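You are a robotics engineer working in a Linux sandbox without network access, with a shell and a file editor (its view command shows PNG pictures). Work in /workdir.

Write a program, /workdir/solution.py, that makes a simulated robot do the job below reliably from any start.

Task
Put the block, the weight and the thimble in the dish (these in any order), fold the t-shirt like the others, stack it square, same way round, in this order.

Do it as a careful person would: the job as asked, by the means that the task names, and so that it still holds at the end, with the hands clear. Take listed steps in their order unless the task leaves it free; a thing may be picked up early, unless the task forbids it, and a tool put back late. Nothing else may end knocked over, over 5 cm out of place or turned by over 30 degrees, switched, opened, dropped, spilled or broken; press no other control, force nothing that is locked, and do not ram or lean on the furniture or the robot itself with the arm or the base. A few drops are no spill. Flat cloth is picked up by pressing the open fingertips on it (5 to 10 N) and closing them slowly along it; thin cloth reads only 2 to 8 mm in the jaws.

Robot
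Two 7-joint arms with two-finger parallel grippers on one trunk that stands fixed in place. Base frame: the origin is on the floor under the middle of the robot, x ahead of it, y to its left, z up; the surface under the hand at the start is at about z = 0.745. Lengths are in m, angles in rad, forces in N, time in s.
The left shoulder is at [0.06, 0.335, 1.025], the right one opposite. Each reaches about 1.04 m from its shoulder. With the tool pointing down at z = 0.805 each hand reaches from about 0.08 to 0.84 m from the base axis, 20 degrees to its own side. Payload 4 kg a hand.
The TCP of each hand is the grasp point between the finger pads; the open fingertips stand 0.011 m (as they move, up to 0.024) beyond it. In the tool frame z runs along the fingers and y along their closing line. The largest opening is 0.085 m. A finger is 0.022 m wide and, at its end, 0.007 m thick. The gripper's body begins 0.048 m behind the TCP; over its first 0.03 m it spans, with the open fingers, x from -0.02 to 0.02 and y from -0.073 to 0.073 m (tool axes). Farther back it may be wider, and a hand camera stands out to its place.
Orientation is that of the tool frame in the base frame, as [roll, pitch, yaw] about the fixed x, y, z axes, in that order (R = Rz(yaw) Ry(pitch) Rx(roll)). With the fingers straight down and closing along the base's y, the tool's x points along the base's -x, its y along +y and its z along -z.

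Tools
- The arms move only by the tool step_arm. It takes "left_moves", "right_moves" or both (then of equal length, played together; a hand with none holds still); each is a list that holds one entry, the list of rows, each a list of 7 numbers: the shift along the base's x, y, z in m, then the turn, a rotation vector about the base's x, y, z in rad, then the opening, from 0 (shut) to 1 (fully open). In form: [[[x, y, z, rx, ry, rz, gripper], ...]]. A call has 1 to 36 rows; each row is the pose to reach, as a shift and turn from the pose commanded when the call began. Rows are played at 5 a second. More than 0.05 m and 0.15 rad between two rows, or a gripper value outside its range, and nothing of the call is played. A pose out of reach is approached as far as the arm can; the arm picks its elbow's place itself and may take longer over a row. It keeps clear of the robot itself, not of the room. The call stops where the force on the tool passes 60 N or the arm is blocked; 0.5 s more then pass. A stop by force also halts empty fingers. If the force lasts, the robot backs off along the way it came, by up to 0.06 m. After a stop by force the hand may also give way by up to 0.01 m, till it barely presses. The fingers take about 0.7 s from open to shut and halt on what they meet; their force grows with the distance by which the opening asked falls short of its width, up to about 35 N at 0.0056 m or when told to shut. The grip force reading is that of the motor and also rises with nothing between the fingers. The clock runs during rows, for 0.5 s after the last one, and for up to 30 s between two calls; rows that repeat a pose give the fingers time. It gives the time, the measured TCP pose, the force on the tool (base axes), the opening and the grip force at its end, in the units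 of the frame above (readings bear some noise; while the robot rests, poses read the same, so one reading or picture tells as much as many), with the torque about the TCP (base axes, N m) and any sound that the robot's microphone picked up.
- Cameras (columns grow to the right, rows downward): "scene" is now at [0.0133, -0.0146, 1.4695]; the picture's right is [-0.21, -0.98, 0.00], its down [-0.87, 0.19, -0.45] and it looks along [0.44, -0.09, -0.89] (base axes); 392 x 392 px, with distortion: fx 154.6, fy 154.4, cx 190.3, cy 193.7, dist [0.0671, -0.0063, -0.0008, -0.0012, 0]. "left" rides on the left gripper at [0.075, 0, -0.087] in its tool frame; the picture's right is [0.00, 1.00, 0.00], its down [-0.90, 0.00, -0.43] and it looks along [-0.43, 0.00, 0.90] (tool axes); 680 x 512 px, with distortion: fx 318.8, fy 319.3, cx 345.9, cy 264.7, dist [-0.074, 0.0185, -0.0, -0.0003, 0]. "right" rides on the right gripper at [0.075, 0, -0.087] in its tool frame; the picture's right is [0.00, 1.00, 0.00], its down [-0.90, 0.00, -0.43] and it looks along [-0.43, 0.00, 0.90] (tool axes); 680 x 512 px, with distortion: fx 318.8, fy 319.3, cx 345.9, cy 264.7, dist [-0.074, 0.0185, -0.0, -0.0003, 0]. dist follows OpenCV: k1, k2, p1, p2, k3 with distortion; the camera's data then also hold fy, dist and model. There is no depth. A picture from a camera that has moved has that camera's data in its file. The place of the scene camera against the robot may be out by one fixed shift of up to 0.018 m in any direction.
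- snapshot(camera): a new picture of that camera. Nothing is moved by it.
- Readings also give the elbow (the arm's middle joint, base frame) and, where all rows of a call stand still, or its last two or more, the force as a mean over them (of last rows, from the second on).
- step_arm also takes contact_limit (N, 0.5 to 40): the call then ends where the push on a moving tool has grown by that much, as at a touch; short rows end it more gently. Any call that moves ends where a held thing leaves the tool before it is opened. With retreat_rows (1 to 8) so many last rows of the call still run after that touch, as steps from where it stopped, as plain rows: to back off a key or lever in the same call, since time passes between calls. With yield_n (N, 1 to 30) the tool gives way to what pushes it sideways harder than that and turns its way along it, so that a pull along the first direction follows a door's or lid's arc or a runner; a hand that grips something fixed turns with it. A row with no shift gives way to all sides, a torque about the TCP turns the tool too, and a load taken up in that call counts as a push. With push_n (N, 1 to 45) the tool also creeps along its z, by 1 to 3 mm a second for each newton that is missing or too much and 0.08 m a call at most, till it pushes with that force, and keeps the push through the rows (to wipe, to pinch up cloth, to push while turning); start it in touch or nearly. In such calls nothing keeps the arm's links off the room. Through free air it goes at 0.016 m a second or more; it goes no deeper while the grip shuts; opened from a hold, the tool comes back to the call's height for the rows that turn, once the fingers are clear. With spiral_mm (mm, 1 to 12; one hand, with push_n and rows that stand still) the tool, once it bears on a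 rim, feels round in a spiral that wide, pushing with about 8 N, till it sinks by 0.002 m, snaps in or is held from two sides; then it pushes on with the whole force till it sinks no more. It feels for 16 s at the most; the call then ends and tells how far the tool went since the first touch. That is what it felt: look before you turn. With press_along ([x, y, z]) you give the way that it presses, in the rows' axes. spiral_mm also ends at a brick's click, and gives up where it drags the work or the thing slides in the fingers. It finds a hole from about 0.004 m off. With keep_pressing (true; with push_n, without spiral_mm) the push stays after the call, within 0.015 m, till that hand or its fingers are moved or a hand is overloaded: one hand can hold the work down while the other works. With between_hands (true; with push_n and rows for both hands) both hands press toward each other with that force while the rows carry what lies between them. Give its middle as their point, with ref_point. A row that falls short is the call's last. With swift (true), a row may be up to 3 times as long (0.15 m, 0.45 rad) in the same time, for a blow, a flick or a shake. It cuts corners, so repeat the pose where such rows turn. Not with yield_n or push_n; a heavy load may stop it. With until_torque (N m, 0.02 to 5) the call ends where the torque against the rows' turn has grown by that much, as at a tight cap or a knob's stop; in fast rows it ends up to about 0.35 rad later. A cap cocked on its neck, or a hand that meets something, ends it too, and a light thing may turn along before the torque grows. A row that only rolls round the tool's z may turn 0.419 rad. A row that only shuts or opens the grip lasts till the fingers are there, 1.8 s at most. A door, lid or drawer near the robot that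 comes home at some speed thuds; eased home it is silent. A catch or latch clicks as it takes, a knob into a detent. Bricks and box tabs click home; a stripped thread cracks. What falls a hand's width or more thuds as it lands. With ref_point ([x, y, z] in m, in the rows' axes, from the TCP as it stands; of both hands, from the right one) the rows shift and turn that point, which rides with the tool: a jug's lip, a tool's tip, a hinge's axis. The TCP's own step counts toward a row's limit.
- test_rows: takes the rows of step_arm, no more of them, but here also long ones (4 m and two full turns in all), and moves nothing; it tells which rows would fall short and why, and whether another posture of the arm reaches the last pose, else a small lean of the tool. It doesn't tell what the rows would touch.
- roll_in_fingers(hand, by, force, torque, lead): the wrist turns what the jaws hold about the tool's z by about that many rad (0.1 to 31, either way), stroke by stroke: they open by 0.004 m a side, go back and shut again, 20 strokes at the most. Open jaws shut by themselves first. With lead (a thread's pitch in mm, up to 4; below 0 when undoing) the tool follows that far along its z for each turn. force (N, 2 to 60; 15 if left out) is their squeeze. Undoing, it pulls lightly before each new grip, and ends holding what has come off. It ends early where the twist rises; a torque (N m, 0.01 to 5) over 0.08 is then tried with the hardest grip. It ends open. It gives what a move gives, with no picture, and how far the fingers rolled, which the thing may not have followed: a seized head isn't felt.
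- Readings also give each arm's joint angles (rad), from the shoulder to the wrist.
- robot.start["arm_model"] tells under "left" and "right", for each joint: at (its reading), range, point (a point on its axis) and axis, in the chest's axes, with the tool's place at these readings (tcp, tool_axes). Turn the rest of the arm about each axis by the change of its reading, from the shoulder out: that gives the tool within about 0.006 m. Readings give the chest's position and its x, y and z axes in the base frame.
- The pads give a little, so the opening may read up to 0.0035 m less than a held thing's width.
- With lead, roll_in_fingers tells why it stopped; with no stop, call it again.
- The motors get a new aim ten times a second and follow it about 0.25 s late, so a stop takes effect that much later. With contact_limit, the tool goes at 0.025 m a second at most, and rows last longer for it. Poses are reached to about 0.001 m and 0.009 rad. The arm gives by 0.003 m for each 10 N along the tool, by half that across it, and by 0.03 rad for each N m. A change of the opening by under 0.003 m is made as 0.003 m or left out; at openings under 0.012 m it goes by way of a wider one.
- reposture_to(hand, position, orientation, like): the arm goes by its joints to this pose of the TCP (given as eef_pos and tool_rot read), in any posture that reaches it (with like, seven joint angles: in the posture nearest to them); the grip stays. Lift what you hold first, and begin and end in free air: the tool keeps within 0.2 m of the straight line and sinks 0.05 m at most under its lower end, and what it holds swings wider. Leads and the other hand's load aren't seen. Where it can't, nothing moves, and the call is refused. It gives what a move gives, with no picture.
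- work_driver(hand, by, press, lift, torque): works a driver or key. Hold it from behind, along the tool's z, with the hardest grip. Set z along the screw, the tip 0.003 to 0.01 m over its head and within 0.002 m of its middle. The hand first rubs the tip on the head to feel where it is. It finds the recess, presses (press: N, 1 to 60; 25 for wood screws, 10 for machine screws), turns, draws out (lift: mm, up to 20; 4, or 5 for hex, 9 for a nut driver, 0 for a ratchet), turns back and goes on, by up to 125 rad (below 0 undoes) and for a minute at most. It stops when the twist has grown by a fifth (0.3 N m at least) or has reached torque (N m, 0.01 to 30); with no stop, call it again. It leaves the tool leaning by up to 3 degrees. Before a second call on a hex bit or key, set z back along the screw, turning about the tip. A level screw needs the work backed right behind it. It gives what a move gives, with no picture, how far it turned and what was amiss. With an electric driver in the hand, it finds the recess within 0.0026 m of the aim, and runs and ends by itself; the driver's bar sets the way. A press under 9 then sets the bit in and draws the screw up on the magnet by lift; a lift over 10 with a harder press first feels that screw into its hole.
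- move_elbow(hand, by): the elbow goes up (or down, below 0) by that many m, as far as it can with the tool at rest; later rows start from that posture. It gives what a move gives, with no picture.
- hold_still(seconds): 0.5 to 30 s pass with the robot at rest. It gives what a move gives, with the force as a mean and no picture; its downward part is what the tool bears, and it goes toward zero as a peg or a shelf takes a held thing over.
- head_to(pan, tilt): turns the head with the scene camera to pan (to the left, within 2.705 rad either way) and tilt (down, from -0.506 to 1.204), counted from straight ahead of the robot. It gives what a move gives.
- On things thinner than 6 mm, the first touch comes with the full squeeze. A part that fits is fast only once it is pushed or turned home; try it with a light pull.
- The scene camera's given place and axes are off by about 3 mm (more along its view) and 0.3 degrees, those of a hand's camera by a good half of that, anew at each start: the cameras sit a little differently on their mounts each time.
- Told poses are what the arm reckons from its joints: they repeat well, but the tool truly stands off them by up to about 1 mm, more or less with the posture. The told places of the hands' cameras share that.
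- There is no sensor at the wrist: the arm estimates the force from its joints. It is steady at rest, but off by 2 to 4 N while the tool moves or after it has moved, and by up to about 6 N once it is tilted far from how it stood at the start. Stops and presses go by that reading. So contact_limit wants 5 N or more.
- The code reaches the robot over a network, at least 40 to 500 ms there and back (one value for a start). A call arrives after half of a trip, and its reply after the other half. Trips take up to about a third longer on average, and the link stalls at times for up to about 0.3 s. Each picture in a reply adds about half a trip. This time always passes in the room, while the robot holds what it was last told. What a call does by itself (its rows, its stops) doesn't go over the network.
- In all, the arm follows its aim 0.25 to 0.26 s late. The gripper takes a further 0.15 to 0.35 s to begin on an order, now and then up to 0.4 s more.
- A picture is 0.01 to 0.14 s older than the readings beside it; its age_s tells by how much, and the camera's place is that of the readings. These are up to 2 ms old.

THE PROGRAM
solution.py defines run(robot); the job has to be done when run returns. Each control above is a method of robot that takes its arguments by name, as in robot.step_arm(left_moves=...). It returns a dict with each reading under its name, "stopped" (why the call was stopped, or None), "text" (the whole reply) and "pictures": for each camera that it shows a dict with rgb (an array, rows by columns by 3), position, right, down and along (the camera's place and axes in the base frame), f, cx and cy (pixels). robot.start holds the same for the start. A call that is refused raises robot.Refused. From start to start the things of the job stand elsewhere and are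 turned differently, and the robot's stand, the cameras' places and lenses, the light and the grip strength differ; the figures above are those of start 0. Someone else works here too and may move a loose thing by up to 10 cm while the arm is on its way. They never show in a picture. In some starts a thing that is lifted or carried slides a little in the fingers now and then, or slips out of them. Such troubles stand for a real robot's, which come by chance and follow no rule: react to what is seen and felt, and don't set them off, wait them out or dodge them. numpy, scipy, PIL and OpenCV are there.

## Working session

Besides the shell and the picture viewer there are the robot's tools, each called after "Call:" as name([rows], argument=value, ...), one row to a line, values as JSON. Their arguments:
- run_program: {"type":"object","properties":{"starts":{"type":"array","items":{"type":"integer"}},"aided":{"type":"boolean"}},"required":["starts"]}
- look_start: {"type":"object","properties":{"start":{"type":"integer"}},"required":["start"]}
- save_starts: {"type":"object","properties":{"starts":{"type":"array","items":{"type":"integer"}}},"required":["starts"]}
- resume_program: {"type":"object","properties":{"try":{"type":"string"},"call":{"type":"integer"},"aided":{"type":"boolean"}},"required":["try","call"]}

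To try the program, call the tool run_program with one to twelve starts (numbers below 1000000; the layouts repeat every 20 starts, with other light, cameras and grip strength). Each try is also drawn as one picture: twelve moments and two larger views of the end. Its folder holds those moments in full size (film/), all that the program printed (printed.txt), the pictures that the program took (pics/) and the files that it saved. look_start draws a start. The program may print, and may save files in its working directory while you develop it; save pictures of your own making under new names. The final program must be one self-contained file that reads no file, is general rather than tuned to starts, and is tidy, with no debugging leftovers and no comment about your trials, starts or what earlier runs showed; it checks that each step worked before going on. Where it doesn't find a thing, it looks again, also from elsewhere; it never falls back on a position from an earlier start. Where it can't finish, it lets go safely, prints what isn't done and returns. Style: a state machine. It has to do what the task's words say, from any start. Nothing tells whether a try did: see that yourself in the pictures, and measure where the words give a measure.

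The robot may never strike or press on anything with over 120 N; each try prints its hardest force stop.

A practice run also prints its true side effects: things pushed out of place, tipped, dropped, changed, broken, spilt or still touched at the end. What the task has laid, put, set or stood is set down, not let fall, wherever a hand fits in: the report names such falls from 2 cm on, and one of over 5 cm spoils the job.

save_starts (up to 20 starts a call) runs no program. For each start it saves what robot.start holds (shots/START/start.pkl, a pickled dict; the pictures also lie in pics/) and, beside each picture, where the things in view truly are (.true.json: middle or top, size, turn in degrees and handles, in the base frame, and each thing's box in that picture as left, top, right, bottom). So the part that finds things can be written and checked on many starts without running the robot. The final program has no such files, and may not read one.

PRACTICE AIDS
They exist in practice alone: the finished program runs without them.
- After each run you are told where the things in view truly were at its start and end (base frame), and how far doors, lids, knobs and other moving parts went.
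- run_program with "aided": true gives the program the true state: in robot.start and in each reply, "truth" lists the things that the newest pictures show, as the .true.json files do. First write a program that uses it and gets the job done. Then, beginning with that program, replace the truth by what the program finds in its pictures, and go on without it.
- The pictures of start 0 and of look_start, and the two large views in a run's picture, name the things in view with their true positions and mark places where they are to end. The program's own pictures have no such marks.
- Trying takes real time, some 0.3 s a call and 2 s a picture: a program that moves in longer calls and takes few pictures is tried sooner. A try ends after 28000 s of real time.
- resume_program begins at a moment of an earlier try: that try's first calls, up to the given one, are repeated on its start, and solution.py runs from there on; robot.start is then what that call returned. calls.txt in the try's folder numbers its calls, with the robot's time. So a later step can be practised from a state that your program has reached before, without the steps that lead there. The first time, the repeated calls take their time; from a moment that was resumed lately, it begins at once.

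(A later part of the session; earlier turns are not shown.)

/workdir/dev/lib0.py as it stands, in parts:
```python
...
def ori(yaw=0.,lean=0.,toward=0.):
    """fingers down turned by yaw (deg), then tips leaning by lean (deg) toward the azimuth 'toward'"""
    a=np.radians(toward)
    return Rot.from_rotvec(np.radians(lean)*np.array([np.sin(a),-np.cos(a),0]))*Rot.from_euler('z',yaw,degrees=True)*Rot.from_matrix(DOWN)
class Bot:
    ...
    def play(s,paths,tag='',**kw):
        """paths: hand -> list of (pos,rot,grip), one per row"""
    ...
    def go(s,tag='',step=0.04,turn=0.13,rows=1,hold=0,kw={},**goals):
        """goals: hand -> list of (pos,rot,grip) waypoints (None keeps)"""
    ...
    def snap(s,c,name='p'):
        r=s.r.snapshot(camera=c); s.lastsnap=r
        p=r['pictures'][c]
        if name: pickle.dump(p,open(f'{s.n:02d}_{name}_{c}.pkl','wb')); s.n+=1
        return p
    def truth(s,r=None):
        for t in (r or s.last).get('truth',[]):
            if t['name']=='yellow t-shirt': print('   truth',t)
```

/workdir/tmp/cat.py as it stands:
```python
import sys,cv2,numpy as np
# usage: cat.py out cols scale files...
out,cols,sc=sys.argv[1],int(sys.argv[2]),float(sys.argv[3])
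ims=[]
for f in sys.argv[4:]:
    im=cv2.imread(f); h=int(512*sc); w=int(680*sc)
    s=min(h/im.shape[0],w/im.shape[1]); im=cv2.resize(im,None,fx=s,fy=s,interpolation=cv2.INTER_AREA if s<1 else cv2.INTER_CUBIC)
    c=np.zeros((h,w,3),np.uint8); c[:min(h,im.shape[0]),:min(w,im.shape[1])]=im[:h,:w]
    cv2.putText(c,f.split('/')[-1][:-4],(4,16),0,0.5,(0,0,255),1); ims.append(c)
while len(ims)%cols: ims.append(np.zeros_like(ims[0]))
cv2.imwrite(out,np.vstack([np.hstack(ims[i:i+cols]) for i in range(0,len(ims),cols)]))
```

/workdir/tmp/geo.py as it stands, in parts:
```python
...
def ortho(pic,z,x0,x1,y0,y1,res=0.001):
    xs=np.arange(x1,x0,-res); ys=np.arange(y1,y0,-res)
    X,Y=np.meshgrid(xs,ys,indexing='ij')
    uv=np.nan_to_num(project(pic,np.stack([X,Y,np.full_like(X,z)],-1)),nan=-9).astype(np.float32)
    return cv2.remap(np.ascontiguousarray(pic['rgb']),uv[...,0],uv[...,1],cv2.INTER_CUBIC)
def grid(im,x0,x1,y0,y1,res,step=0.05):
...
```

View /workdir/tmp/a.png

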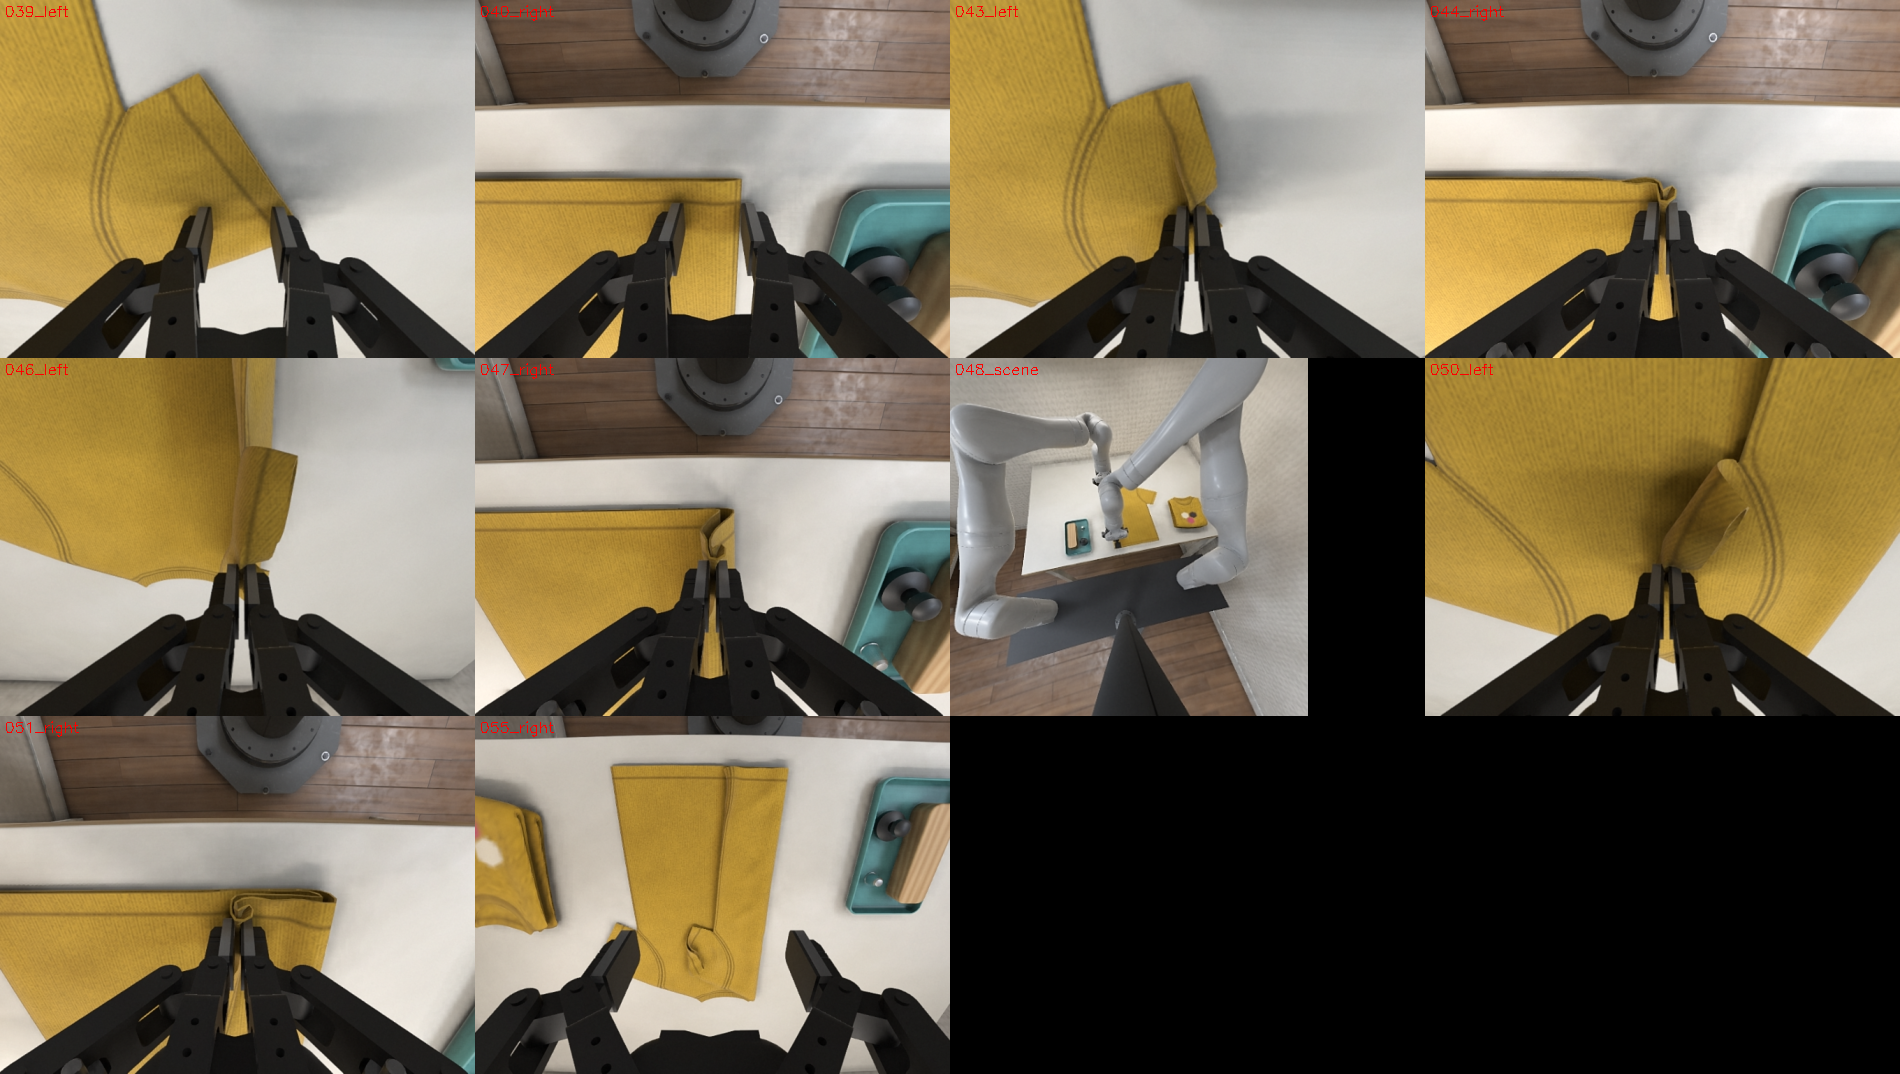

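```bash
cd /workdir; which gcc cc g++ clang; cat > tmp/ov.py <<'E'
import sys,pickle; sys.path.insert(0,'/workdir/tmp')
from geo import *
# ov.py z x0 x1 y0 y1 res files
z,x0,x1,y0,y1,res=map(float,sys.argv[1:7])
ims=[grid(ortho(pickle.load(open(f,'rb')),z,x0,x1,y0,y1,res),x0,x1,y0,y1,res) for f in sys.argv[7:]]
cv2.imwrite('/workdir/tmp/a.png',np.hstack(ims)[:,:,::-1])
E
python3 tmp/ov.py 0.752 0.25 0.78 -0.38 0.08 0.0006 runs/004_start0/09_p_right.pkl; cd runs/004_start0/pics;  python3 - <<'E'
import cv2,numpy as np
a=cv2.imread('044_right.png')[200:380,230:470]; b=cv2.imread('051_right.png')[200:380,280:520]; c=cv2.imread('047_right.png')[180:360,230:470]
cv2.imwrite('/workdir/tmp/b.png',cv2.resize(np.hstack([a,c,b]),None,fx=2.2,fy=2.2,interpolation=cv2.INTER_CUBIC))
E
```

```text
which: no gcc in (/usr/local/sbin:/usr/local/bin:/usr/sbin:/usr/bin:/sbin:/bin)
which: no cc in (/usr/local/sbin:/usr/local/bin:/usr/sbin:/usr/bin:/sbin:/bin)
which: no g++ in (/usr/local/sbin:/usr/local/bin:/usr/sbin:/usr/bin:/sbin:/bin)
which: no clang in (/usr/local/sbin:/usr/local/bin:/usr/sbin:/usr/bin:/sbin:/bin)
```

View /workdir/tmp/a.png

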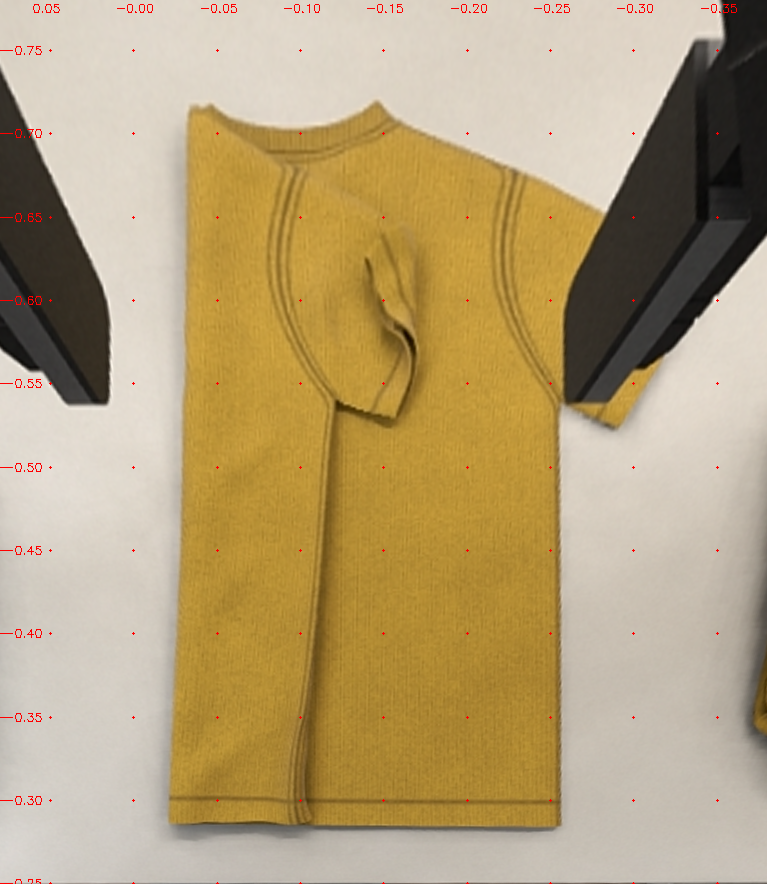

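View /workdir/tmp/b.png

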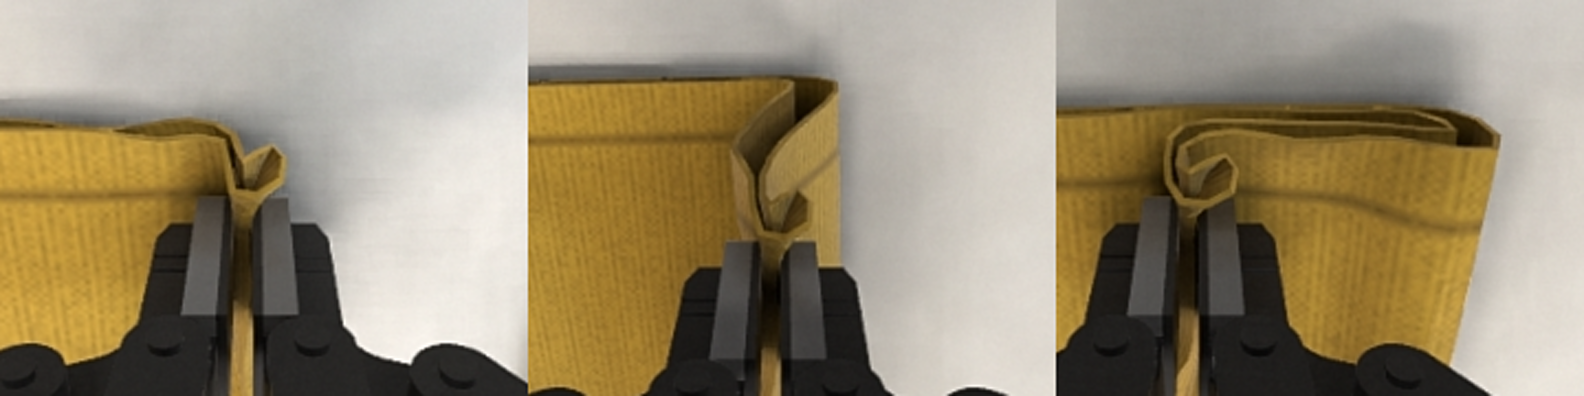

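```bash
cd /workdir/dev; cat >> lib0.py <<'E'
def ext(w):
    return 0.024-0.0572*(1-np.sqrt(1-((w/2-0.005)/0.0572)**2))
def az(v): return np.degrees(np.arctan2(v[1],v[0]))
def tcp_for(tip,R,w):
    """TCP such that the lowest corner of the fingertips lies at tip"""
    M=R.as_matrix(); x=M[:,0]*(-1 if M[2,0]>0 else 1)
    side=0.011*min(1,abs(M[2,0])/0.2)
    p=np.array(tip,float)-ext(w)*M[:,2]-side*x*np.array([1,1,0])
    p[2]+=0.011*abs(M[2,0])
    return p
def tip_of(p,R,w): return np.array(p)-tcp_for([0,0,0],R,w)
def shirt(b,r=None):
    return [t for t in (r or b.lastsnap)['truth'] if t['name']=='yellow t-shirt'][0]
def pinch(b,G,ztop=0.752,force=7,rows=6):
    """G: hand -> dict(p inner fingertip xy, n outward, R, w)"""
    c={h:np.array(g['p'])+np.array(g['n'])*g['w']/2 for h,g in G.items()}
    b.go('above',**{h:[(tcp_for([*c[h],ztop+0.06],g['R'],g['w']),g['R'],g['w']/0.085),(tcp_for([*c[h],ztop+0.002],g['R'],g['w']),)] for h,g in G.items()})
    b.go('press',rows=4,kw=dict(push_n=force),**{h:[(None,)] for h in G})
    b.go('close',rows=rows,hold=1,kw=dict(push_n=force),**{h:[(b.pos[h]-np.array([*g['n'],0])*(g['w']/2-0.002),None,0.)] for h,g in G.items()})
E
cat > e3.py <<'E'
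def side_fold(b,x0,y0,sg,far,near):
    u=lambda a:np.array([np.cos(np.radians(a)),np.sin(np.radians(a))])
    w=0.026
    nc=np.array([-0.513,0.858*sg]); cuff=np.array([x0+0.296,y0+sg*0.231])
    G={near:dict(p=np.array([x0+0.022,y0+sg*(0.165-w-0.005)]),n=np.array([0,sg]),R=ori(0),w=w,R1=ori(0)),
       far:dict(p=cuff-nc*(w+0.005),n=nc,R=ori(31*sg,10,31*sg),w=w,R1=ori(-25*sg,12,-25*sg))}
    pinch(b,G)
    b.snap('left'); b.snap('right')
    f=y0+sg*0.088
    paths={}
    for h,g in G.items():
        r=abs(g['p'][1]-f); paths[h]=[]
        rv=(g['R1']*g['R'].inv()).as_rotvec()
        for t in np.linspace(0,1,17)[1:]:
            R=Rot.from_rotvec(t*rv)*g['R']
            hgt=r*(0.65*(1-abs(2*t-1))+0.25*np.sin(np.pi*t))
            paths[h].append((tcp_for([g['p'][0],f+sg*(r*(1-2*t)+0.004*t),0.749+hgt+0.014*min(1,4*t)],R,0),R,0.))
    b.play(paths,'fold')
    b.snap('left'); b.snap('right')
    b.go('open',left=[(None,None,0.35)],right=[(None,None,0.35)])
    up=np.array([0,-sg*0.015,0.06])
    b.go('up',left=[(b.pos['left']+up,),([0.45,0.3,1.05],ori(30),1)],right=[(b.pos['right']+up,),([0.46,-0.117,1.0],ori(0),1)])
    b.snap('right','top'); b.truth(b.lastsnap)
def run(robot):
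    b=Bot(robot)
    side_fold(b,0.287,-0.118,1,'left','right')
    t=shirt(b); c=t['own_corners'][0]
    side_fold(b,c[0],c[1]+0.165,-1,'right','left')
E
cat lib0.py e3.py > ../solution.py
```

```text
(no output)
```

Call:
resume_program(try="003_start0", call=25, aided=true)

```text
start 0: the program ran to its end; ended at 81 s after 22 calls; force stops 0; side effects: none; picture: runs/005_start0/film.png
truly, at the start (base frame, m): block middle [0.377, -0.117, 0.766], turned -87.0 degrees; dish top [0.397, 0.173, 0.749], turned -90.0 degrees; weight middle [0.507, -0.207, 0.765], turned 90.0 degrees; thimble middle [0.487, -0.025, 0.761], turned 93.0 degrees; yellow t-shirt middle [0.518, -0.117, 0.747], its own corners (two of the hem, then the upper outer ends) [[0.287, -0.283, 0.747], [0.287, 0.05, 0.747], [0.633, 0.136, 0.748], [0.633, -0.369, 0.748]], the middle of its top edge [0.721, -0.117, 0.747], 100% lying open; dish middle [0.397, 0.173, 0.755], turned -90.0 degrees; folded yellow t-shirt middle [0.424, -0.479, 0.776], turned -98.0 degrees; folded yellow t-shirt middle [0.434, -0.482, 0.755], turned -100.0 degrees
truly, at the end (base frame, m): block middle [0.398, 0.199, 0.766], turned -180.0 degrees; dish top [0.397, 0.176, 0.749], turned -90.0 degrees; weight middle [0.357, 0.145, 0.767], turned 90.0 degrees; thimble middle [0.442, 0.143, 0.761], turned 93.0 degrees; yellow t-shirt middle [0.515, -0.117, 0.752], its own corners (two of the hem, then the upper outer ends) [[0.29, -0.158, 0.765], [0.291, -0.066, 0.758], [0.62, -0.183, 0.762], [0.626, -0.05, 0.769]], the middle of its top edge [0.715, -0.116, 0.747], 49% lying open; dish middle [0.397, 0.176, 0.755], turned -90.0 degrees; folded yellow t-shirt middle [0.424, -0.479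, 0.776], turned -98.0 degrees; folded yellow t-shirt middle [0.434, -0.482, 0.755], turned -100.0 degrees
l p=[0.5981, 0.1005, 0.7723] e=0 F=[0.5, -0.4, 7.6] w=0.0255 g=0.4
[close] t=53.0 real=29 stop=
    r p=[0.3091, 0.0205, 0.7713] e=0 F=[1.7, -0.2, 5.9] w=0.0022 g=6.0
    l p=[0.6043, 0.0923, 0.7725] e=0 F=[-0.5, 1.5, 8.1] w=0.0037 g=24.9
[fold] t=57.4 real=88 stop=
    r p=[0.3082, -0.0741, 0.7836] e=4 F=[0.1, -1.0, -2.4] w=0.0022 g=4.9
    l p=[0.6036, -0.145, 0.7851] e=3 F=[0.6, -0.4, 1.7] w=0.0033 g=23.1
[open] t=59.1 real=107 stop=
    l p=[0.6036, -0.1452, 0.7841] e=4 F=[0.6, -0.3, 0.9] w=0.03 g=0.0
    r p=[0.3084, -0.0738, 0.7838] e=4 F=[0.0, -1.1, -2.3] w=0.0303 g=0.0
[up] t=63.1 real=115 stop=
    l p=[0.4492, 0.2997, 1.0462] e=4 F=[0.3, 0.8, 0.0] w=0.0851 g=0.1
    r p=[0.4593, -0.1189, 0.9966] e=4 F=[-0.8, -1.4, 1.4] w=0.0847 g=0.1
   truth {'name': 'yellow t-shirt', 'centre': [0.516, -0.151, 0.749], 'corners': [[0.288, -0.031, 0.747], [0.284, -0.28, 0.747], [0.631, -0.367, 0.747], [0.713, -0.034, 0.753]], 'top_z': 0.771, 'own_corners': [[0.284, -0.28, 0.747], [0.291, -0.064, 0.758], [0.625, -0.192, 0.76], [0.631, -0.367, 0.747]], 'lies_open': 0.75, 'neck': [0.718, -0.114, 0.747]}
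[above] t=67.5 real=121 stop=
    l p=[0.3058, -0.2631, 0.7741] e=4 F=[1.6, -0.6, 0.9] w=0.0263 g=0.1
    r p=[0.5933, -0.3353, 0.7759] e=4 F=[1.1, -1.0, 1.7] w=0.0259 g=0.0
[press] t=68.9 real=128 stop=
    l p=[0.3057, -0.2629, 0.7707] e=0 F=[1.4, 0.9, 7.6] w=0.0266 g=0.0
    r p=[0.594, -0.3355, 0.7726] e=0 F=[-0.7, -0.5, 5.5] w=0.0259 g=0.3
[close] t=70.9 real=141 stop=
    l p=[0.3058, -0.2538, 0.7714] e=0 F=[1.7, -2.8, 6.0] w=0.0015 g=20.1
    r p=[0.601, -0.3278, 0.773] e=0 F=[-3.2, -2.8, 7.9] w=0.0041 g=11.2
[fold] t=75.1 real=194 stop=
    l p=[0.3059, -0.1588, 0.7812] e=6 F=[1.4, 0.0, 1.0] w=0.0015 g=19.0
    r p=[0.6003, -0.0867, 0.7845] e=4 F=[-0.2, -0.5, 1.2] w=0.0033 g=8.7
[open] t=76.8 real=207 stop=
    l p=[0.3058, -0.1583, 0.7813] e=6 F=[1.0, -0.1, 0.8] w=0.0296 g=0.0
    r p=[0.6, -0.0868, 0.7843] e=5 F=[0.1, -0.5, 0.3] w=0.0292 g=0.0
[up] t=80.6 real=216 stop=
    l p=[0.449, 0.3026, 1.0454] e=5 F=[1.6, -0.7, 0.3] w=0.0851 g=0.1
    r p=[0.4589, -0.1158, 0.9963] e=4 F=[0.4, 0.0, -0.8] w=0.0847 g=0.2
   truth {'name': 'yellow t-shirt', 'centre': [0.515, -0.117, 0.752], 'corners': [[0.287, -0.033, 0.747], [0.287, -0.212, 0.75], [0.711, -0.198, 0.749], [0.713, -0.036, 0.754]], 'top_z': 0.772, 'own_corners': [[0.29, -0.158, 0.765], [0.291, -0.066, 0.758], [0.62, -0.183, 0.762], [0.626, -0.05, 0.769]], 'lies_open': 0.49, 'neck': [0.715, -0.116, 0.747]}
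```

```bash
cd /workdir; head -12 runs/005_start0/printed.txt; python3 tmp/ov.py 0.754 0.25 0.76 -0.33 0.03 0.0006 runs/005_start0/*top*.pkl; cd runs/005_start0/pics; python3 ../../../tmp/cat.py ../../../tmp/b.png 4 0.7 $(ls *.png | grep -v ^000| sed '5d;10d')
```

```text
[above] t=49.1 real=4 stop=
    r p=[0.3089, 0.0295, 0.777] e=1 F=[0.1, -2.7, -0.3] w=0.0259 g=0.1
    l p=[0.596, 0.0999, 0.7787] e=1 F=[0.5, -0.1, 0.3] w=0.0255 g=0.0
[press] t=50.5 real=11 stop=
    r p=[0.3092, 0.0299, 0.7708] e=0 F=[-1.0, -1.3, 9.9] w=0.0263 g=0.7
    l p=[0.5981, 0.1005, 0.7723] e=0 F=[0.5, -0.4, 7.6] w=0.0255 g=0.4
[close] t=53.0 real=29 stop=
    r p=[0.3091, 0.0205, 0.7713] e=0 F=[1.7, -0.2, 5.9] w=0.0022 g=6.0
    l p=[0.6043, 0.0923, 0.7725] e=0 F=[-0.5, 1.5, 8.1] w=0.0037 g=24.9
[fold] t=57.4 real=88 stop=
    r p=[0.3082, -0.0741, 0.7836] e=4 F=[0.1, -1.0, -2.4] w=0.0022 g=4.9
    l p=[0.6036, -0.145, 0.7851] e=3 F=[0.6, -0.4, 1.7] w=0.0033 g=23.1
```

View /workdir/tmp/a.png

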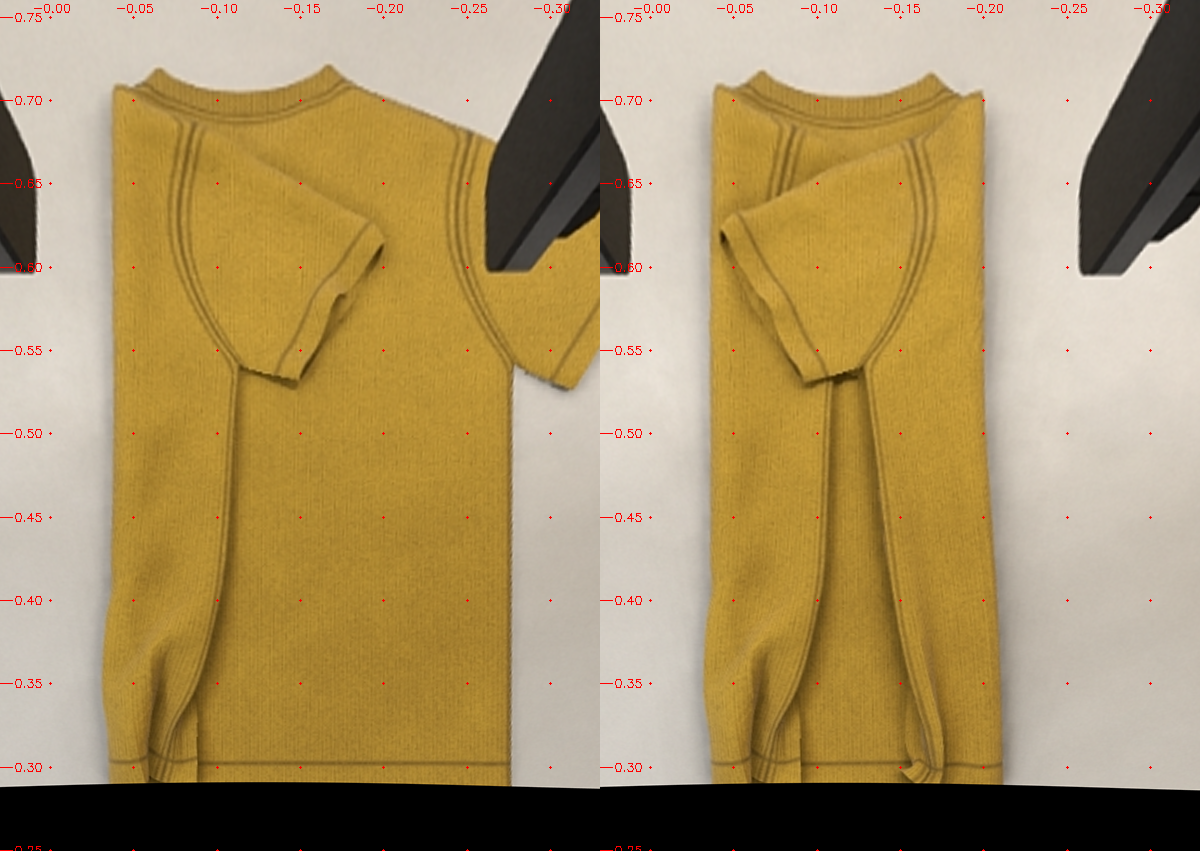

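View /workdir/tmp/b.png

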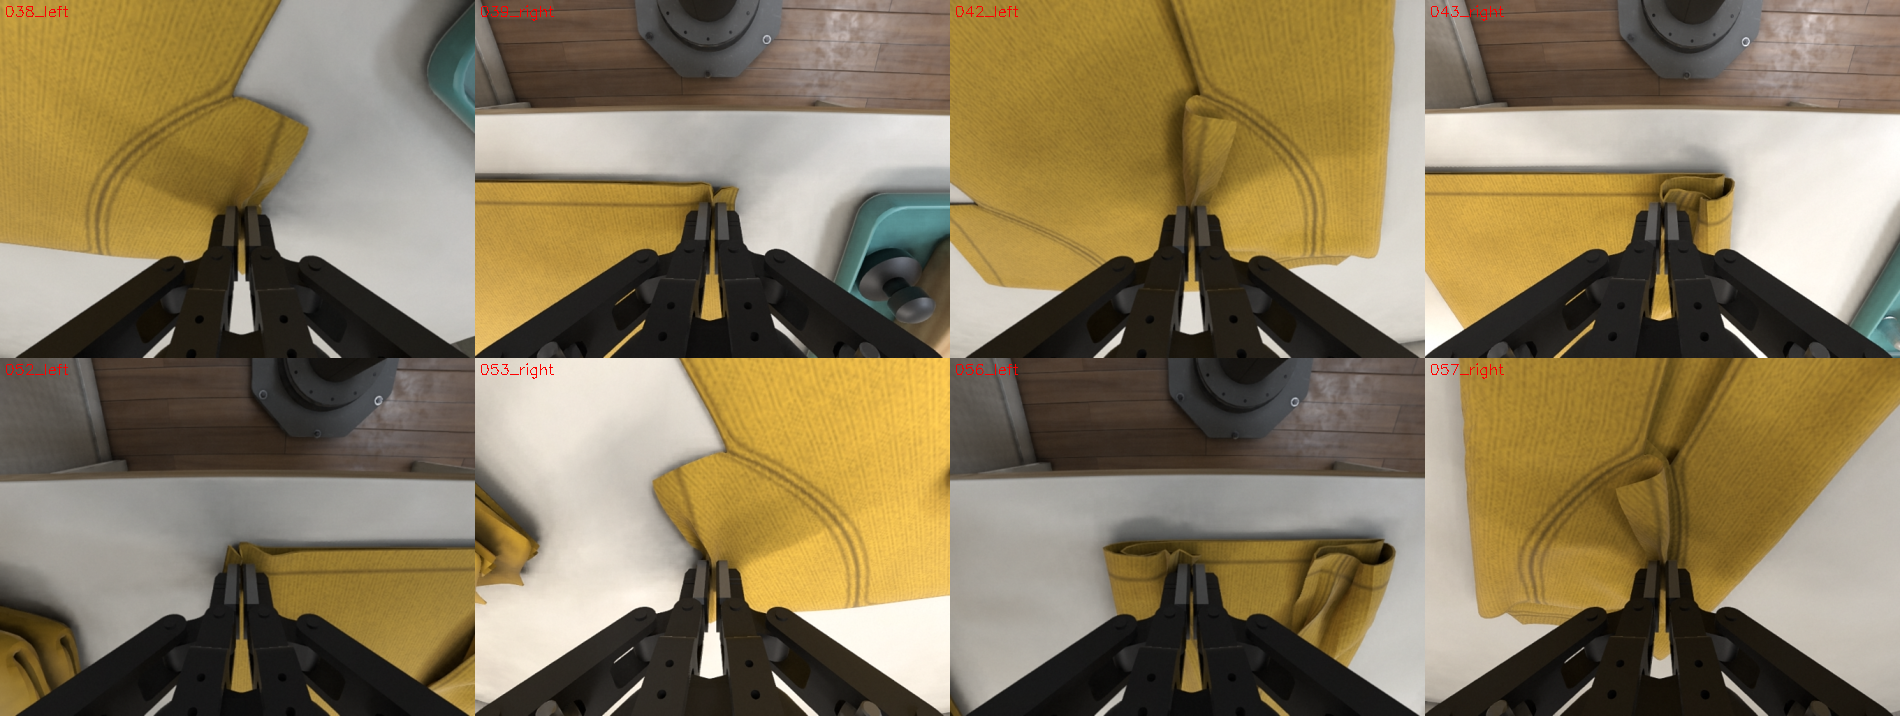

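```bash
cd /workdir/dev; tail -2 ../runs/005_start0/calls.txt; cat >> lib0.py <<'E'
def unit(a): return np.array([np.cos(np.radians(a)),np.sin(np.radians(a))])
def roll(b,**by):
    n=int(np.ceil(max(abs(v) for v in by.values())/23))
    b.play({h:[(b.pos[h],b.rot[h]*Rot.from_euler('z',-v*(i+1)/n,degrees=True),b.grip[h]) for i in range(n)] for h,v in by.items()},'roll')
def tilt(R,toward,deg):
    a=np.radians(toward)
    return Rot.from_rotvec(np.radians(deg)*np.array([np.sin(a),-np.cos(a),0]))*R
E
cat > e4.py <<'E'
def run(robot):
    b=Bot(robot); b.verbose=True
    b.go('apart',left=[([0.5,0.15,1.0],ori(30))],right=[([0.5,-0.3,1.0],ori(-30))])
    roll(b,left=270,right=-270)
    w=0.042
    C={'left':np.array([0.709,-0.037]),'right':np.array([0.706,-0.199])}
    G={}
    for h,sg in (('left',1),('right',-1)):
        n=unit(45*sg)
        G[h]=dict(p=C[h]-n*(w-0.002),n=n,R=tilt(ori(315*sg,18,-45*sg),225*sg,3),w=w,R1=ori(225*sg,18,-45*sg))
    pinch(b,G,ztop=0.757)
    b.snap('left'); b.snap('right')
    paths={}
    for h,g in G.items():
        paths[h]=[]
        p0=g['p']+np.array([0.08,0]); L=p0[0]-(0.287+0.08+0.022)
        rv=(g['R1']*g['R'].inv()).as_rotvec()
        for t in np.linspace(0,1,5)[1:]:
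            paths[h].append((tcp_for([*(g['p']+t*np.array([0.08,0])),0.757],g['R'],0),g['R'],0.))
        for t in np.linspace(0,1,23)[1:]:
            R=Rot.from_rotvec(t*rv)*g['R']
            hgt=L/2*(0.7*(1-abs(2*t-1))+0.22*np.sin(np.pi*t))
            paths[h].append((tcp_for([p0[0]-L*t,p0[1],0.757+hgt+0.014*t],R,0),R,0.))
    b.play(paths,'fold')
    b.snap('left'); b.snap('right'); b.snap('scene')
    b.go('open',left=[(None,None,0.35)],right=[(None,None,0.35)])
    up=np.array([-0.02,0,0.06])
    b.go('up',left=[(b.pos['left']+up,),([0.45,0.25,1.0],ori(225),1)],right=[(b.pos['right']+up,),([0.46,-0.117,0.98],ori(-180),1)],hold=2)
    b.snap('right','top'); b.truth(b.lastsnap)
E
cat lib0.py e4.py > ../solution.py
```

```text
46 80.6 s step_arm
47 80.7 s snapshot
```

Call:
resume_program(try="005_start0", call=47, aided=true)

```text
start 0: the program ran to its end; ended at 109 s after 14 calls; force stops 0; side effects: none; picture: runs/006_start0/film.png
truly, at the start (base frame, m): block middle [0.377, -0.117, 0.766], turned -87.0 degrees; dish top [0.397, 0.173, 0.749], turned -90.0 degrees; weight middle [0.507, -0.207, 0.765], turned 90.0 degrees; thimble middle [0.487, -0.025, 0.761], turned 93.0 degrees; yellow t-shirt middle [0.518, -0.117, 0.747], its own corners (two of the hem, then the upper outer ends) [[0.287, -0.283, 0.747], [0.287, 0.05, 0.747], [0.633, 0.136, 0.748], [0.633, -0.369, 0.748]], the middle of its top edge [0.721, -0.117, 0.747], 100% lying open; dish middle [0.397, 0.173, 0.755], turned -90.0 degrees; folded yellow t-shirt middle [0.424, -0.479, 0.776], turned -98.0 degrees; folded yellow t-shirt middle [0.434, -0.482, 0.755], turned -100.0 degrees
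truly, at the end (base frame, m): block middle [0.398, 0.199, 0.766], turned -180.0 degrees; dish top [0.397, 0.176, 0.749], turned -90.0 degrees; weight middle [0.357, 0.145, 0.767], turned 90.0 degrees; thimble middle [0.442, 0.143, 0.761], turned 93.0 degrees; yellow t-shirt middle [0.468, -0.118, 0.76], its own corners (two of the hem, then the upper outer ends) [[0.352, -0.141, 0.765], [0.355, -0.057, 0.757], [0.457, -0.16, 0.771], [0.457, -0.179, 0.755]], the middle of its top edge [0.374, -0.121, 0.753], 26% lying open; dish middle [0.397, 0.176, 0.755], turned -90.0 degrees; folded yellow t-shirt middle [0.424, -0.479, 0.776], turned -98.0 degrees; folded yellow t-shirt middle [0.434, -0.482, 0.755], turned -100.0 degrees
, 0.852, 1.667, 1.602, -0.841, 1.618, -1.342]
[above] t=91.4 real=12 stop=
    l p=[0.6997, -0.0526, 0.7834] e=1 F=[1.8, -0.9, 2.0] w=0.0425 g=0.1 el=[0.3331, 0.0269, 1.1301] q=[0.859, 1.304, 1.176, 0.953, -1.395, 1.243, -2.292]
    r p=[0.6962, -0.1837, 0.782] e=1 F=[-0.4, -0.5, 1.0] w=0.0414 g=0.1 el=[0.3851, -0.0929, 1.1471] q=[0.654, 1.262, 1.267, 1.337, -1.513, 1.365, -1.703]
[press] t=92.8 real=21 stop=
    l p=[0.7016, -0.0549, 0.7725] e=0 F=[1.4, -0.1, 3.0] w=0.0425 g=0.3 el=[0.3349, 0.0271, 1.1231] q=[0.855, 1.321, 1.168, 0.941, -1.398, 1.229, -2.299]
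    r p=[0.6971, -0.1829, 0.7762] e=0 F=[-0.7, -0.4, -0.7] w=0.0414 g=0.0 el=[0.386, -0.092, 1.1439] q=[0.654, 1.269, 1.26, 1.335, -1.518, 1.356, -1.703]
[close] t=94.8 real=34 stop=stopped in row 7 (left hand): the arm was blocked (forearm on the other arm); the commande
    l p=[0.7002, -0.0561, 0.7762] e=0 F=[0.1, -0.4, 1.7] w=0.0041 g=5.7 el=[0.331, 0.0251, 1.1279] q=[0.866, 1.309, 1.157, 0.963, -1.393, 1.211, -2.309]
    r p=[0.6916, -0.1803, 0.7749] e=0 F=[0.9, 1.3, -0.1] w=0.0041 g=9.2 el=[0.381, -0.088, 1.1481] q=[0.67, 1.258, 1.248, 1.368, -1.517, 1.333, -1.709]
[fold] t=103.4 real=102 stop=
    l p=[0.3841, -0.0596, 0.7926] e=1 F=[1.2, -0.9, 1.6] w=0.0037 g=5.5 el=[0.2249, 0.1351, 1.3599] q=[0.888, 0.651, -0.01, 1.97, 0.204, 0.208, -1.876]
    r p=[0.384, -0.1771, 0.7918] e=2 F=[0.5, 0.0, 1.4] w=0.0041 g=8.0 el=[0.1999, -0.032, 1.2871] q=[1.162, 0.885, 1.297, 2.45, -1.609, 1.021, 0.496]
[open] t=105.4 real=123 stop=
    l p=[0.3838, -0.0597, 0.7927] e=1 F=[0.6, -0.7, 1.5] w=0.0296 g=0.1 el=[0.2239, 0.135, 1.3599] q=[0.89, 0.651, -0.009, 1.972, 0.201, 0.208, -1.874]
    r p=[0.3844, -0.1769, 0.7923] e=2 F=[0.4, -1.0, 1.5] w=0.0296 g=0.0 el=[0.2009, -0.0321, 1.2869] q=[1.159, 0.883, 1.297, 2.447, -1.604, 1.025, 0.499]
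[up] t=108.7 real=134 stop=
    l p=[0.4495, 0.2506, 0.9996] e=1 F=[1.5, 0.0, 0.5] w=0.0851 g=0.0 el=[0.1679, 0.3202, 1.4311] q=[0.143, 0.26, -0.072, 1.712, 0.023, 1.168, -1.005]
    r p=[0.4605, -0.1174, 0.9792] e=1 F=[0.9, 2.0, -0.3] w=0.0851 g=0.0 el=[0.1559, -0.065, 1.338] q=[1.26, 0.717, 1.386, 1.599, -0.712, 1.433, 0.187]
   truth {'name': 'yellow t-shirt', 'centre': [0.468, -0.118, 0.76], 'corners': [[0.344, -0.201, 0.749], [0.557, -0.201, 0.761], [0.562, -0.034, 0.766], [0.353, -0.023, 0.747]], 'top_z': 0.787, 'own_corners': [[0.352, -0.141, 0.765], [0.355, -0.057, 0.757], [0.457, -0.16, 0.771], [0.457, -0.179, 0.755]], 'lies_open': 0.26, 'neck': [0.374, -0.121, 0.753]}
```

```bash
cd /workdir; head -8 runs/006_start0/printed.txt; python3 tmp/ov.py 0.765 0.3 0.62 -0.27 0.03 0.0005 runs/006_start0/*top*.pkl; cd runs/006_start0/pics; python3 ../../../tmp/cat.py ../../../tmp/b.png 4 0.7 $(ls *.png | grep -v ^000) ../../../tmp/a.png ../film/05*.png
```

```text
[apart] t=83.2 real=2 stop=
    l p=[0.4999, 0.15, 0.9997] e=0 F=[0.6, -0.4, 0.5] w=0.0851 g=0.0 el=[0.266, 0.3441, 1.3911] q=[-0.033, 0.524, -0.684, 1.436, 0.337, 1.3, 1.943]
    r p=[0.5006, -0.2999, 0.9996] e=1 F=[-0.7, 0.1, 0.4] w=0.0847 g=0.2 el=[0.2321, -0.4389, 1.393] q=[-0.525, 0.517, -0.922, 1.545, 0.414, 1.293, 2.169]
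[roll] t=88.6 real=7 stop=
    l p=[0.5002, 0.1499, 0.9997] e=0 F=[1.0, 0.1, 0.0] w=0.0851 g=0.3 el=[0.2042, 0.0431, 1.297] q=[1.143, 0.852, 1.569, 1.487, -0.857, 1.621, -1.731]
    r p=[0.5001, -0.3008, 0.9991] e=1 F=[0.2, 1.0, -0.7] w=0.0847 g=0.1 el=[0.269, -0.0861, 1.297] q=[0.902, 0.852, 1.667, 1.602, -0.841, 1.618, -1.342]
[above] t=91.4 real=12 stop=
    l p=[0.6997, -0.0526, 0.7834] e=1 F=[1.8, -0.9, 2.0] w=0.0425 g=0.1 el=[0.3331, 0.0269, 1.1301] q=[0.859, 1.304, 1.176, 0.953, -1.395, 1.243, -2.292]
```

View /workdir/tmp/b.png

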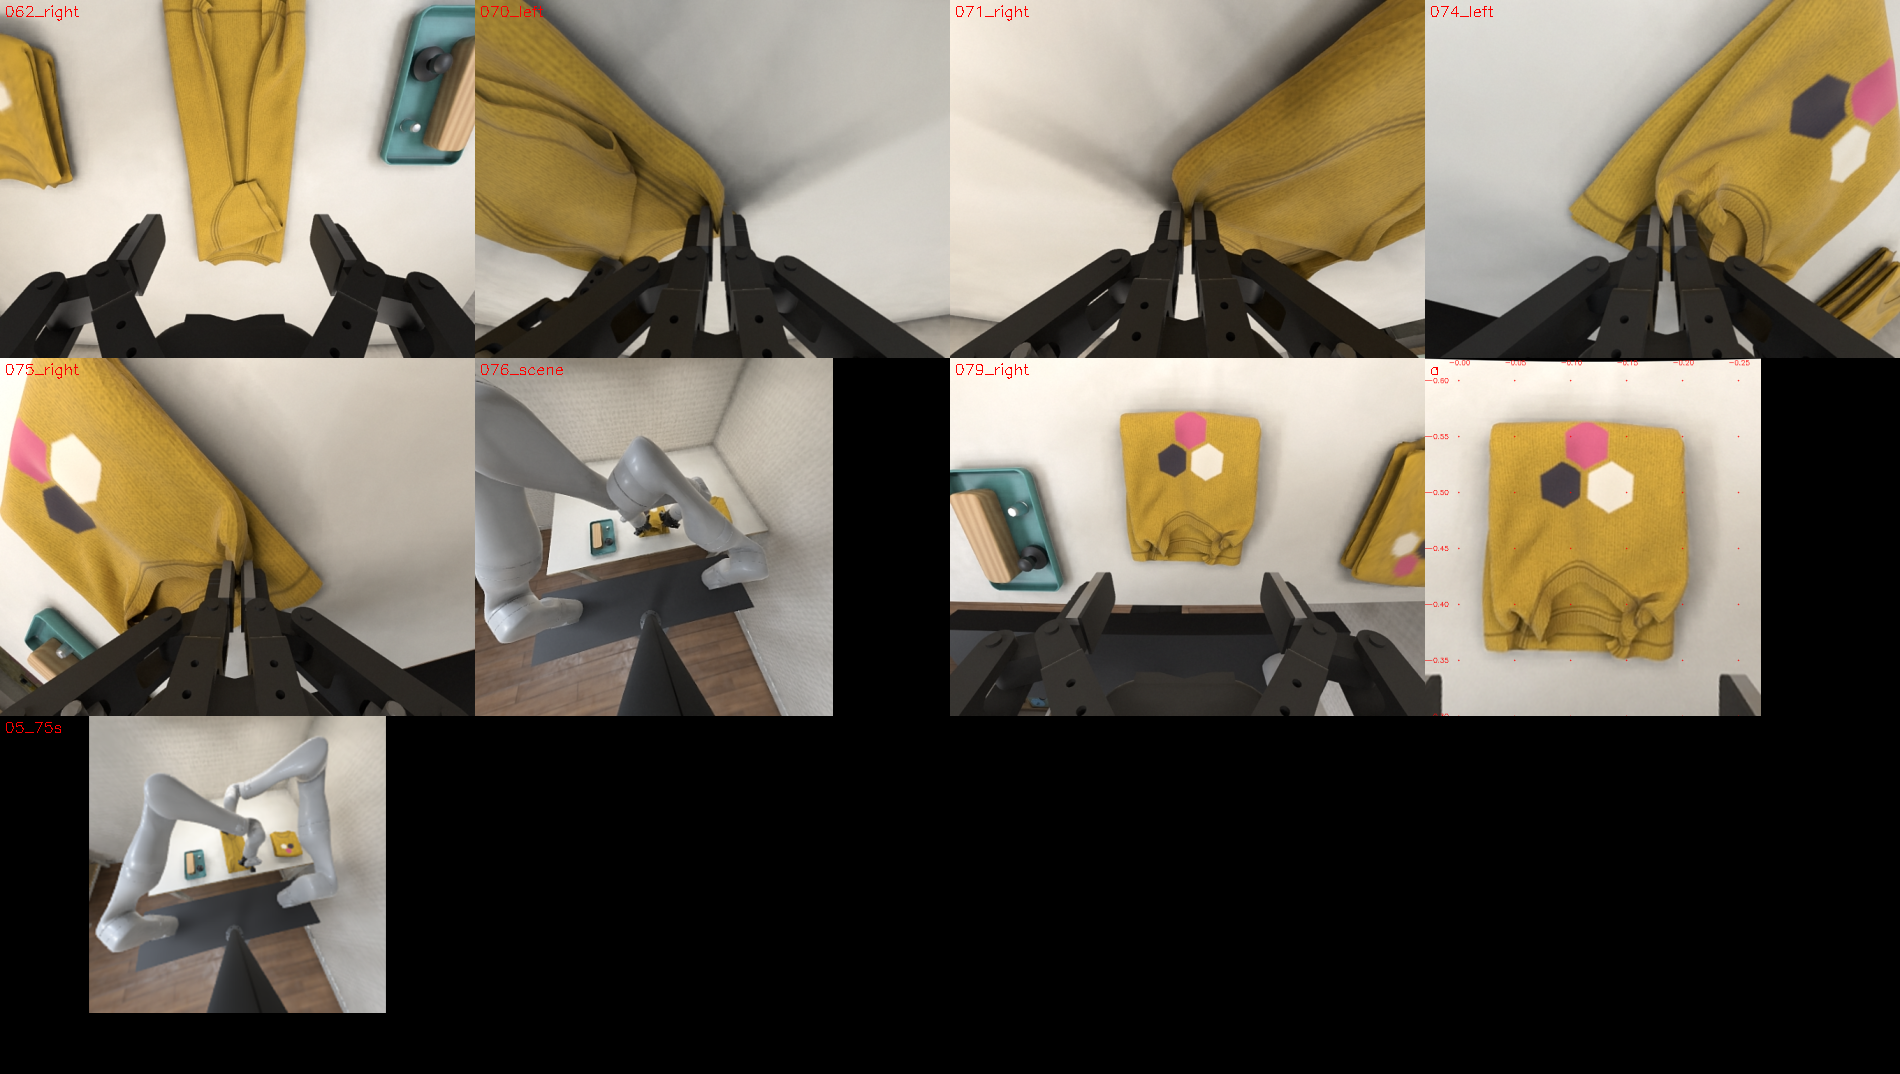

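```bash
cd /workdir/dev; tail -1 ../runs/006_start0/calls.txt; cat > e5.py <<'E'
def run(robot):
    b=Bot(robot); b.verbose=True
    b.go('above',left=[([0.45,0.3,1.0],ori(90))],right=[([0.46,-0.117,0.82],ori(-180),1),([0.46,-0.117,0.79],)])
    b.go('press',rows=6,right=[(None,)],kw=dict(push_n=5))
    b.snap('right')
    b.go('spin',turn=0.14,right=[(b.pos['right'],ori(-90)),(None,ori(0))],kw=dict(push_n=5))
    b.snap('right')
    b.go('up',right=[(b.pos['right']+[0,0,0.05],),([0.40,-0.117,0.98],ori(0),1)],hold=2)
    b.snap('right','top'); b.truth(b.lastsnap)
E
cat lib0.py e5.py > ../solution.py
```

```text
61 108.8 s snapshot
```

Call:
resume_program(try="006_start0", call=61, aided=true)

```text
start 0: the program ran to its end; ended at 124 s after 7 calls; force stops 0; side effects: none; picture: runs/007_start0/film.png
truly, at the start (base frame, m): block middle [0.377, -0.117, 0.766], turned -87.0 degrees; dish top [0.397, 0.173, 0.749], turned -90.0 degrees; weight middle [0.507, -0.207, 0.765], turned 90.0 degrees; thimble middle [0.487, -0.025, 0.761], turned 93.0 degrees; yellow t-shirt middle [0.518, -0.117, 0.747], its own corners (two of the hem, then the upper outer ends) [[0.287, -0.283, 0.747], [0.287, 0.05, 0.747], [0.633, 0.136, 0.748], [0.633, -0.369, 0.748]], the middle of its top edge [0.721, -0.117, 0.747], 100% lying open; dish middle [0.397, 0.173, 0.755], turned -90.0 degrees; folded yellow t-shirt middle [0.424, -0.479, 0.776], turned -98.0 degrees; folded yellow t-shirt middle [0.434, -0.482, 0.755], turned -100.0 degrees
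truly, at the end (base frame, m): block middle [0.398, 0.199, 0.766], turned -180.0 degrees; dish top [0.397, 0.176, 0.749], turned -90.0 degrees; weight middle [0.357, 0.145, 0.767], turned 90.0 degrees; thimble middle [0.442, 0.143, 0.761], turned 93.0 degrees; yellow t-shirt middle [0.449, -0.114, 0.759], its own corners (two of the hem, then the upper outer ends) [[0.565, -0.145, 0.767], [0.528, -0.216, 0.759], [0.472, -0.079, 0.764], [0.484, -0.062, 0.754]], the middle of its top edge [0.537, -0.144, 0.756], 27% lying open; dish middle [0.397, 0.176, 0.755], turned -90.0 degrees; folded yellow t-shirt middle [0.424, -0.479, 0.776], turned -98.0 degrees; folded yellow t-shirt middle [0.434, -0.482, 0.755], turned -100.0 degrees
[above] t=113.4 real=5 stop=
    l p=[0.4508, 0.2998, 1.0004] e=1 F=[1.1, -0.1, 0.0] w=0.0851 g=0.0 el=[0.166, 0.3651, 1.4301] q=[-0.264, 0.276, -0.435, 1.719, 0.127, 1.169, 1.368]
    r p=[0.46, -0.1176, 0.7894] e=1 F=[0.8, 0.1, -1.4] w=0.0851 g=0.2 el=[0.2081, -0.0099, 1.255] q=[1.164, 0.979, 1.147, 1.848, -1.038, 1.065, 0.419]
[press] t=115.2 real=16 stop=
    r p=[0.4606, -0.1174, 0.7741] e=0 F=[0.4, -1.6, 2.3] w=0.0851 g=0.3 el=[0.214, -0.0081, 1.247] q=[1.15, 1.0, 1.117, 1.854, -1.066, 1.038, 0.431]
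[spin] t=120.8 real=57 stop=
    r p=[0.4616, -0.1166, 0.7663] e=0 F=[-0.6, -0.6, 4.2] w=0.0855 g=1.5 el=[0.2921, -0.1679, 1.3371] q=[0.628, 0.733, 0.218, 1.84, -0.271, 0.59, 2.902]
[up] t=123.4 real=71 stop=
    r p=[0.3981, -0.1185, 0.9774] e=4 F=[0.9, -2.9, 0.7] w=0.0851 g=0.0 el=[0.156, -0.2569, 1.4282] q=[0.698, 0.288, 0.18, 1.752, -0.052, 1.114, 2.637]
   truth {'name': 'yellow t-shirt', 'centre': [0.449, -0.114, 0.759], 'corners': [[0.331, -0.151, 0.755], [0.51, -0.251, 0.747], [0.599, -0.097, 0.751], [0.4, 0.0, 0.761]], 'top_z': 0.787, 'own_corners': [[0.565, -0.145, 0.767], [0.528, -0.216, 0.759], [0.472, -0.079, 0.764], [0.484, -0.062, 0.754]], 'lies_open': 0.27, 'neck': [0.537, -0.144, 0.756]}
```

```bash
cd /workdir; python3 tmp/ov.py 0.765 0.3 0.62 -0.27 0.03 0.0005 runs/007_start0/*top*.pkl; cd runs/007_start0/pics; python3 ../../../tmp/cat.py ../../../tmp/b.png 4 0.7 $(ls *.png | tail -3) ../../../tmp/a.png
```

```text
(no output)
```

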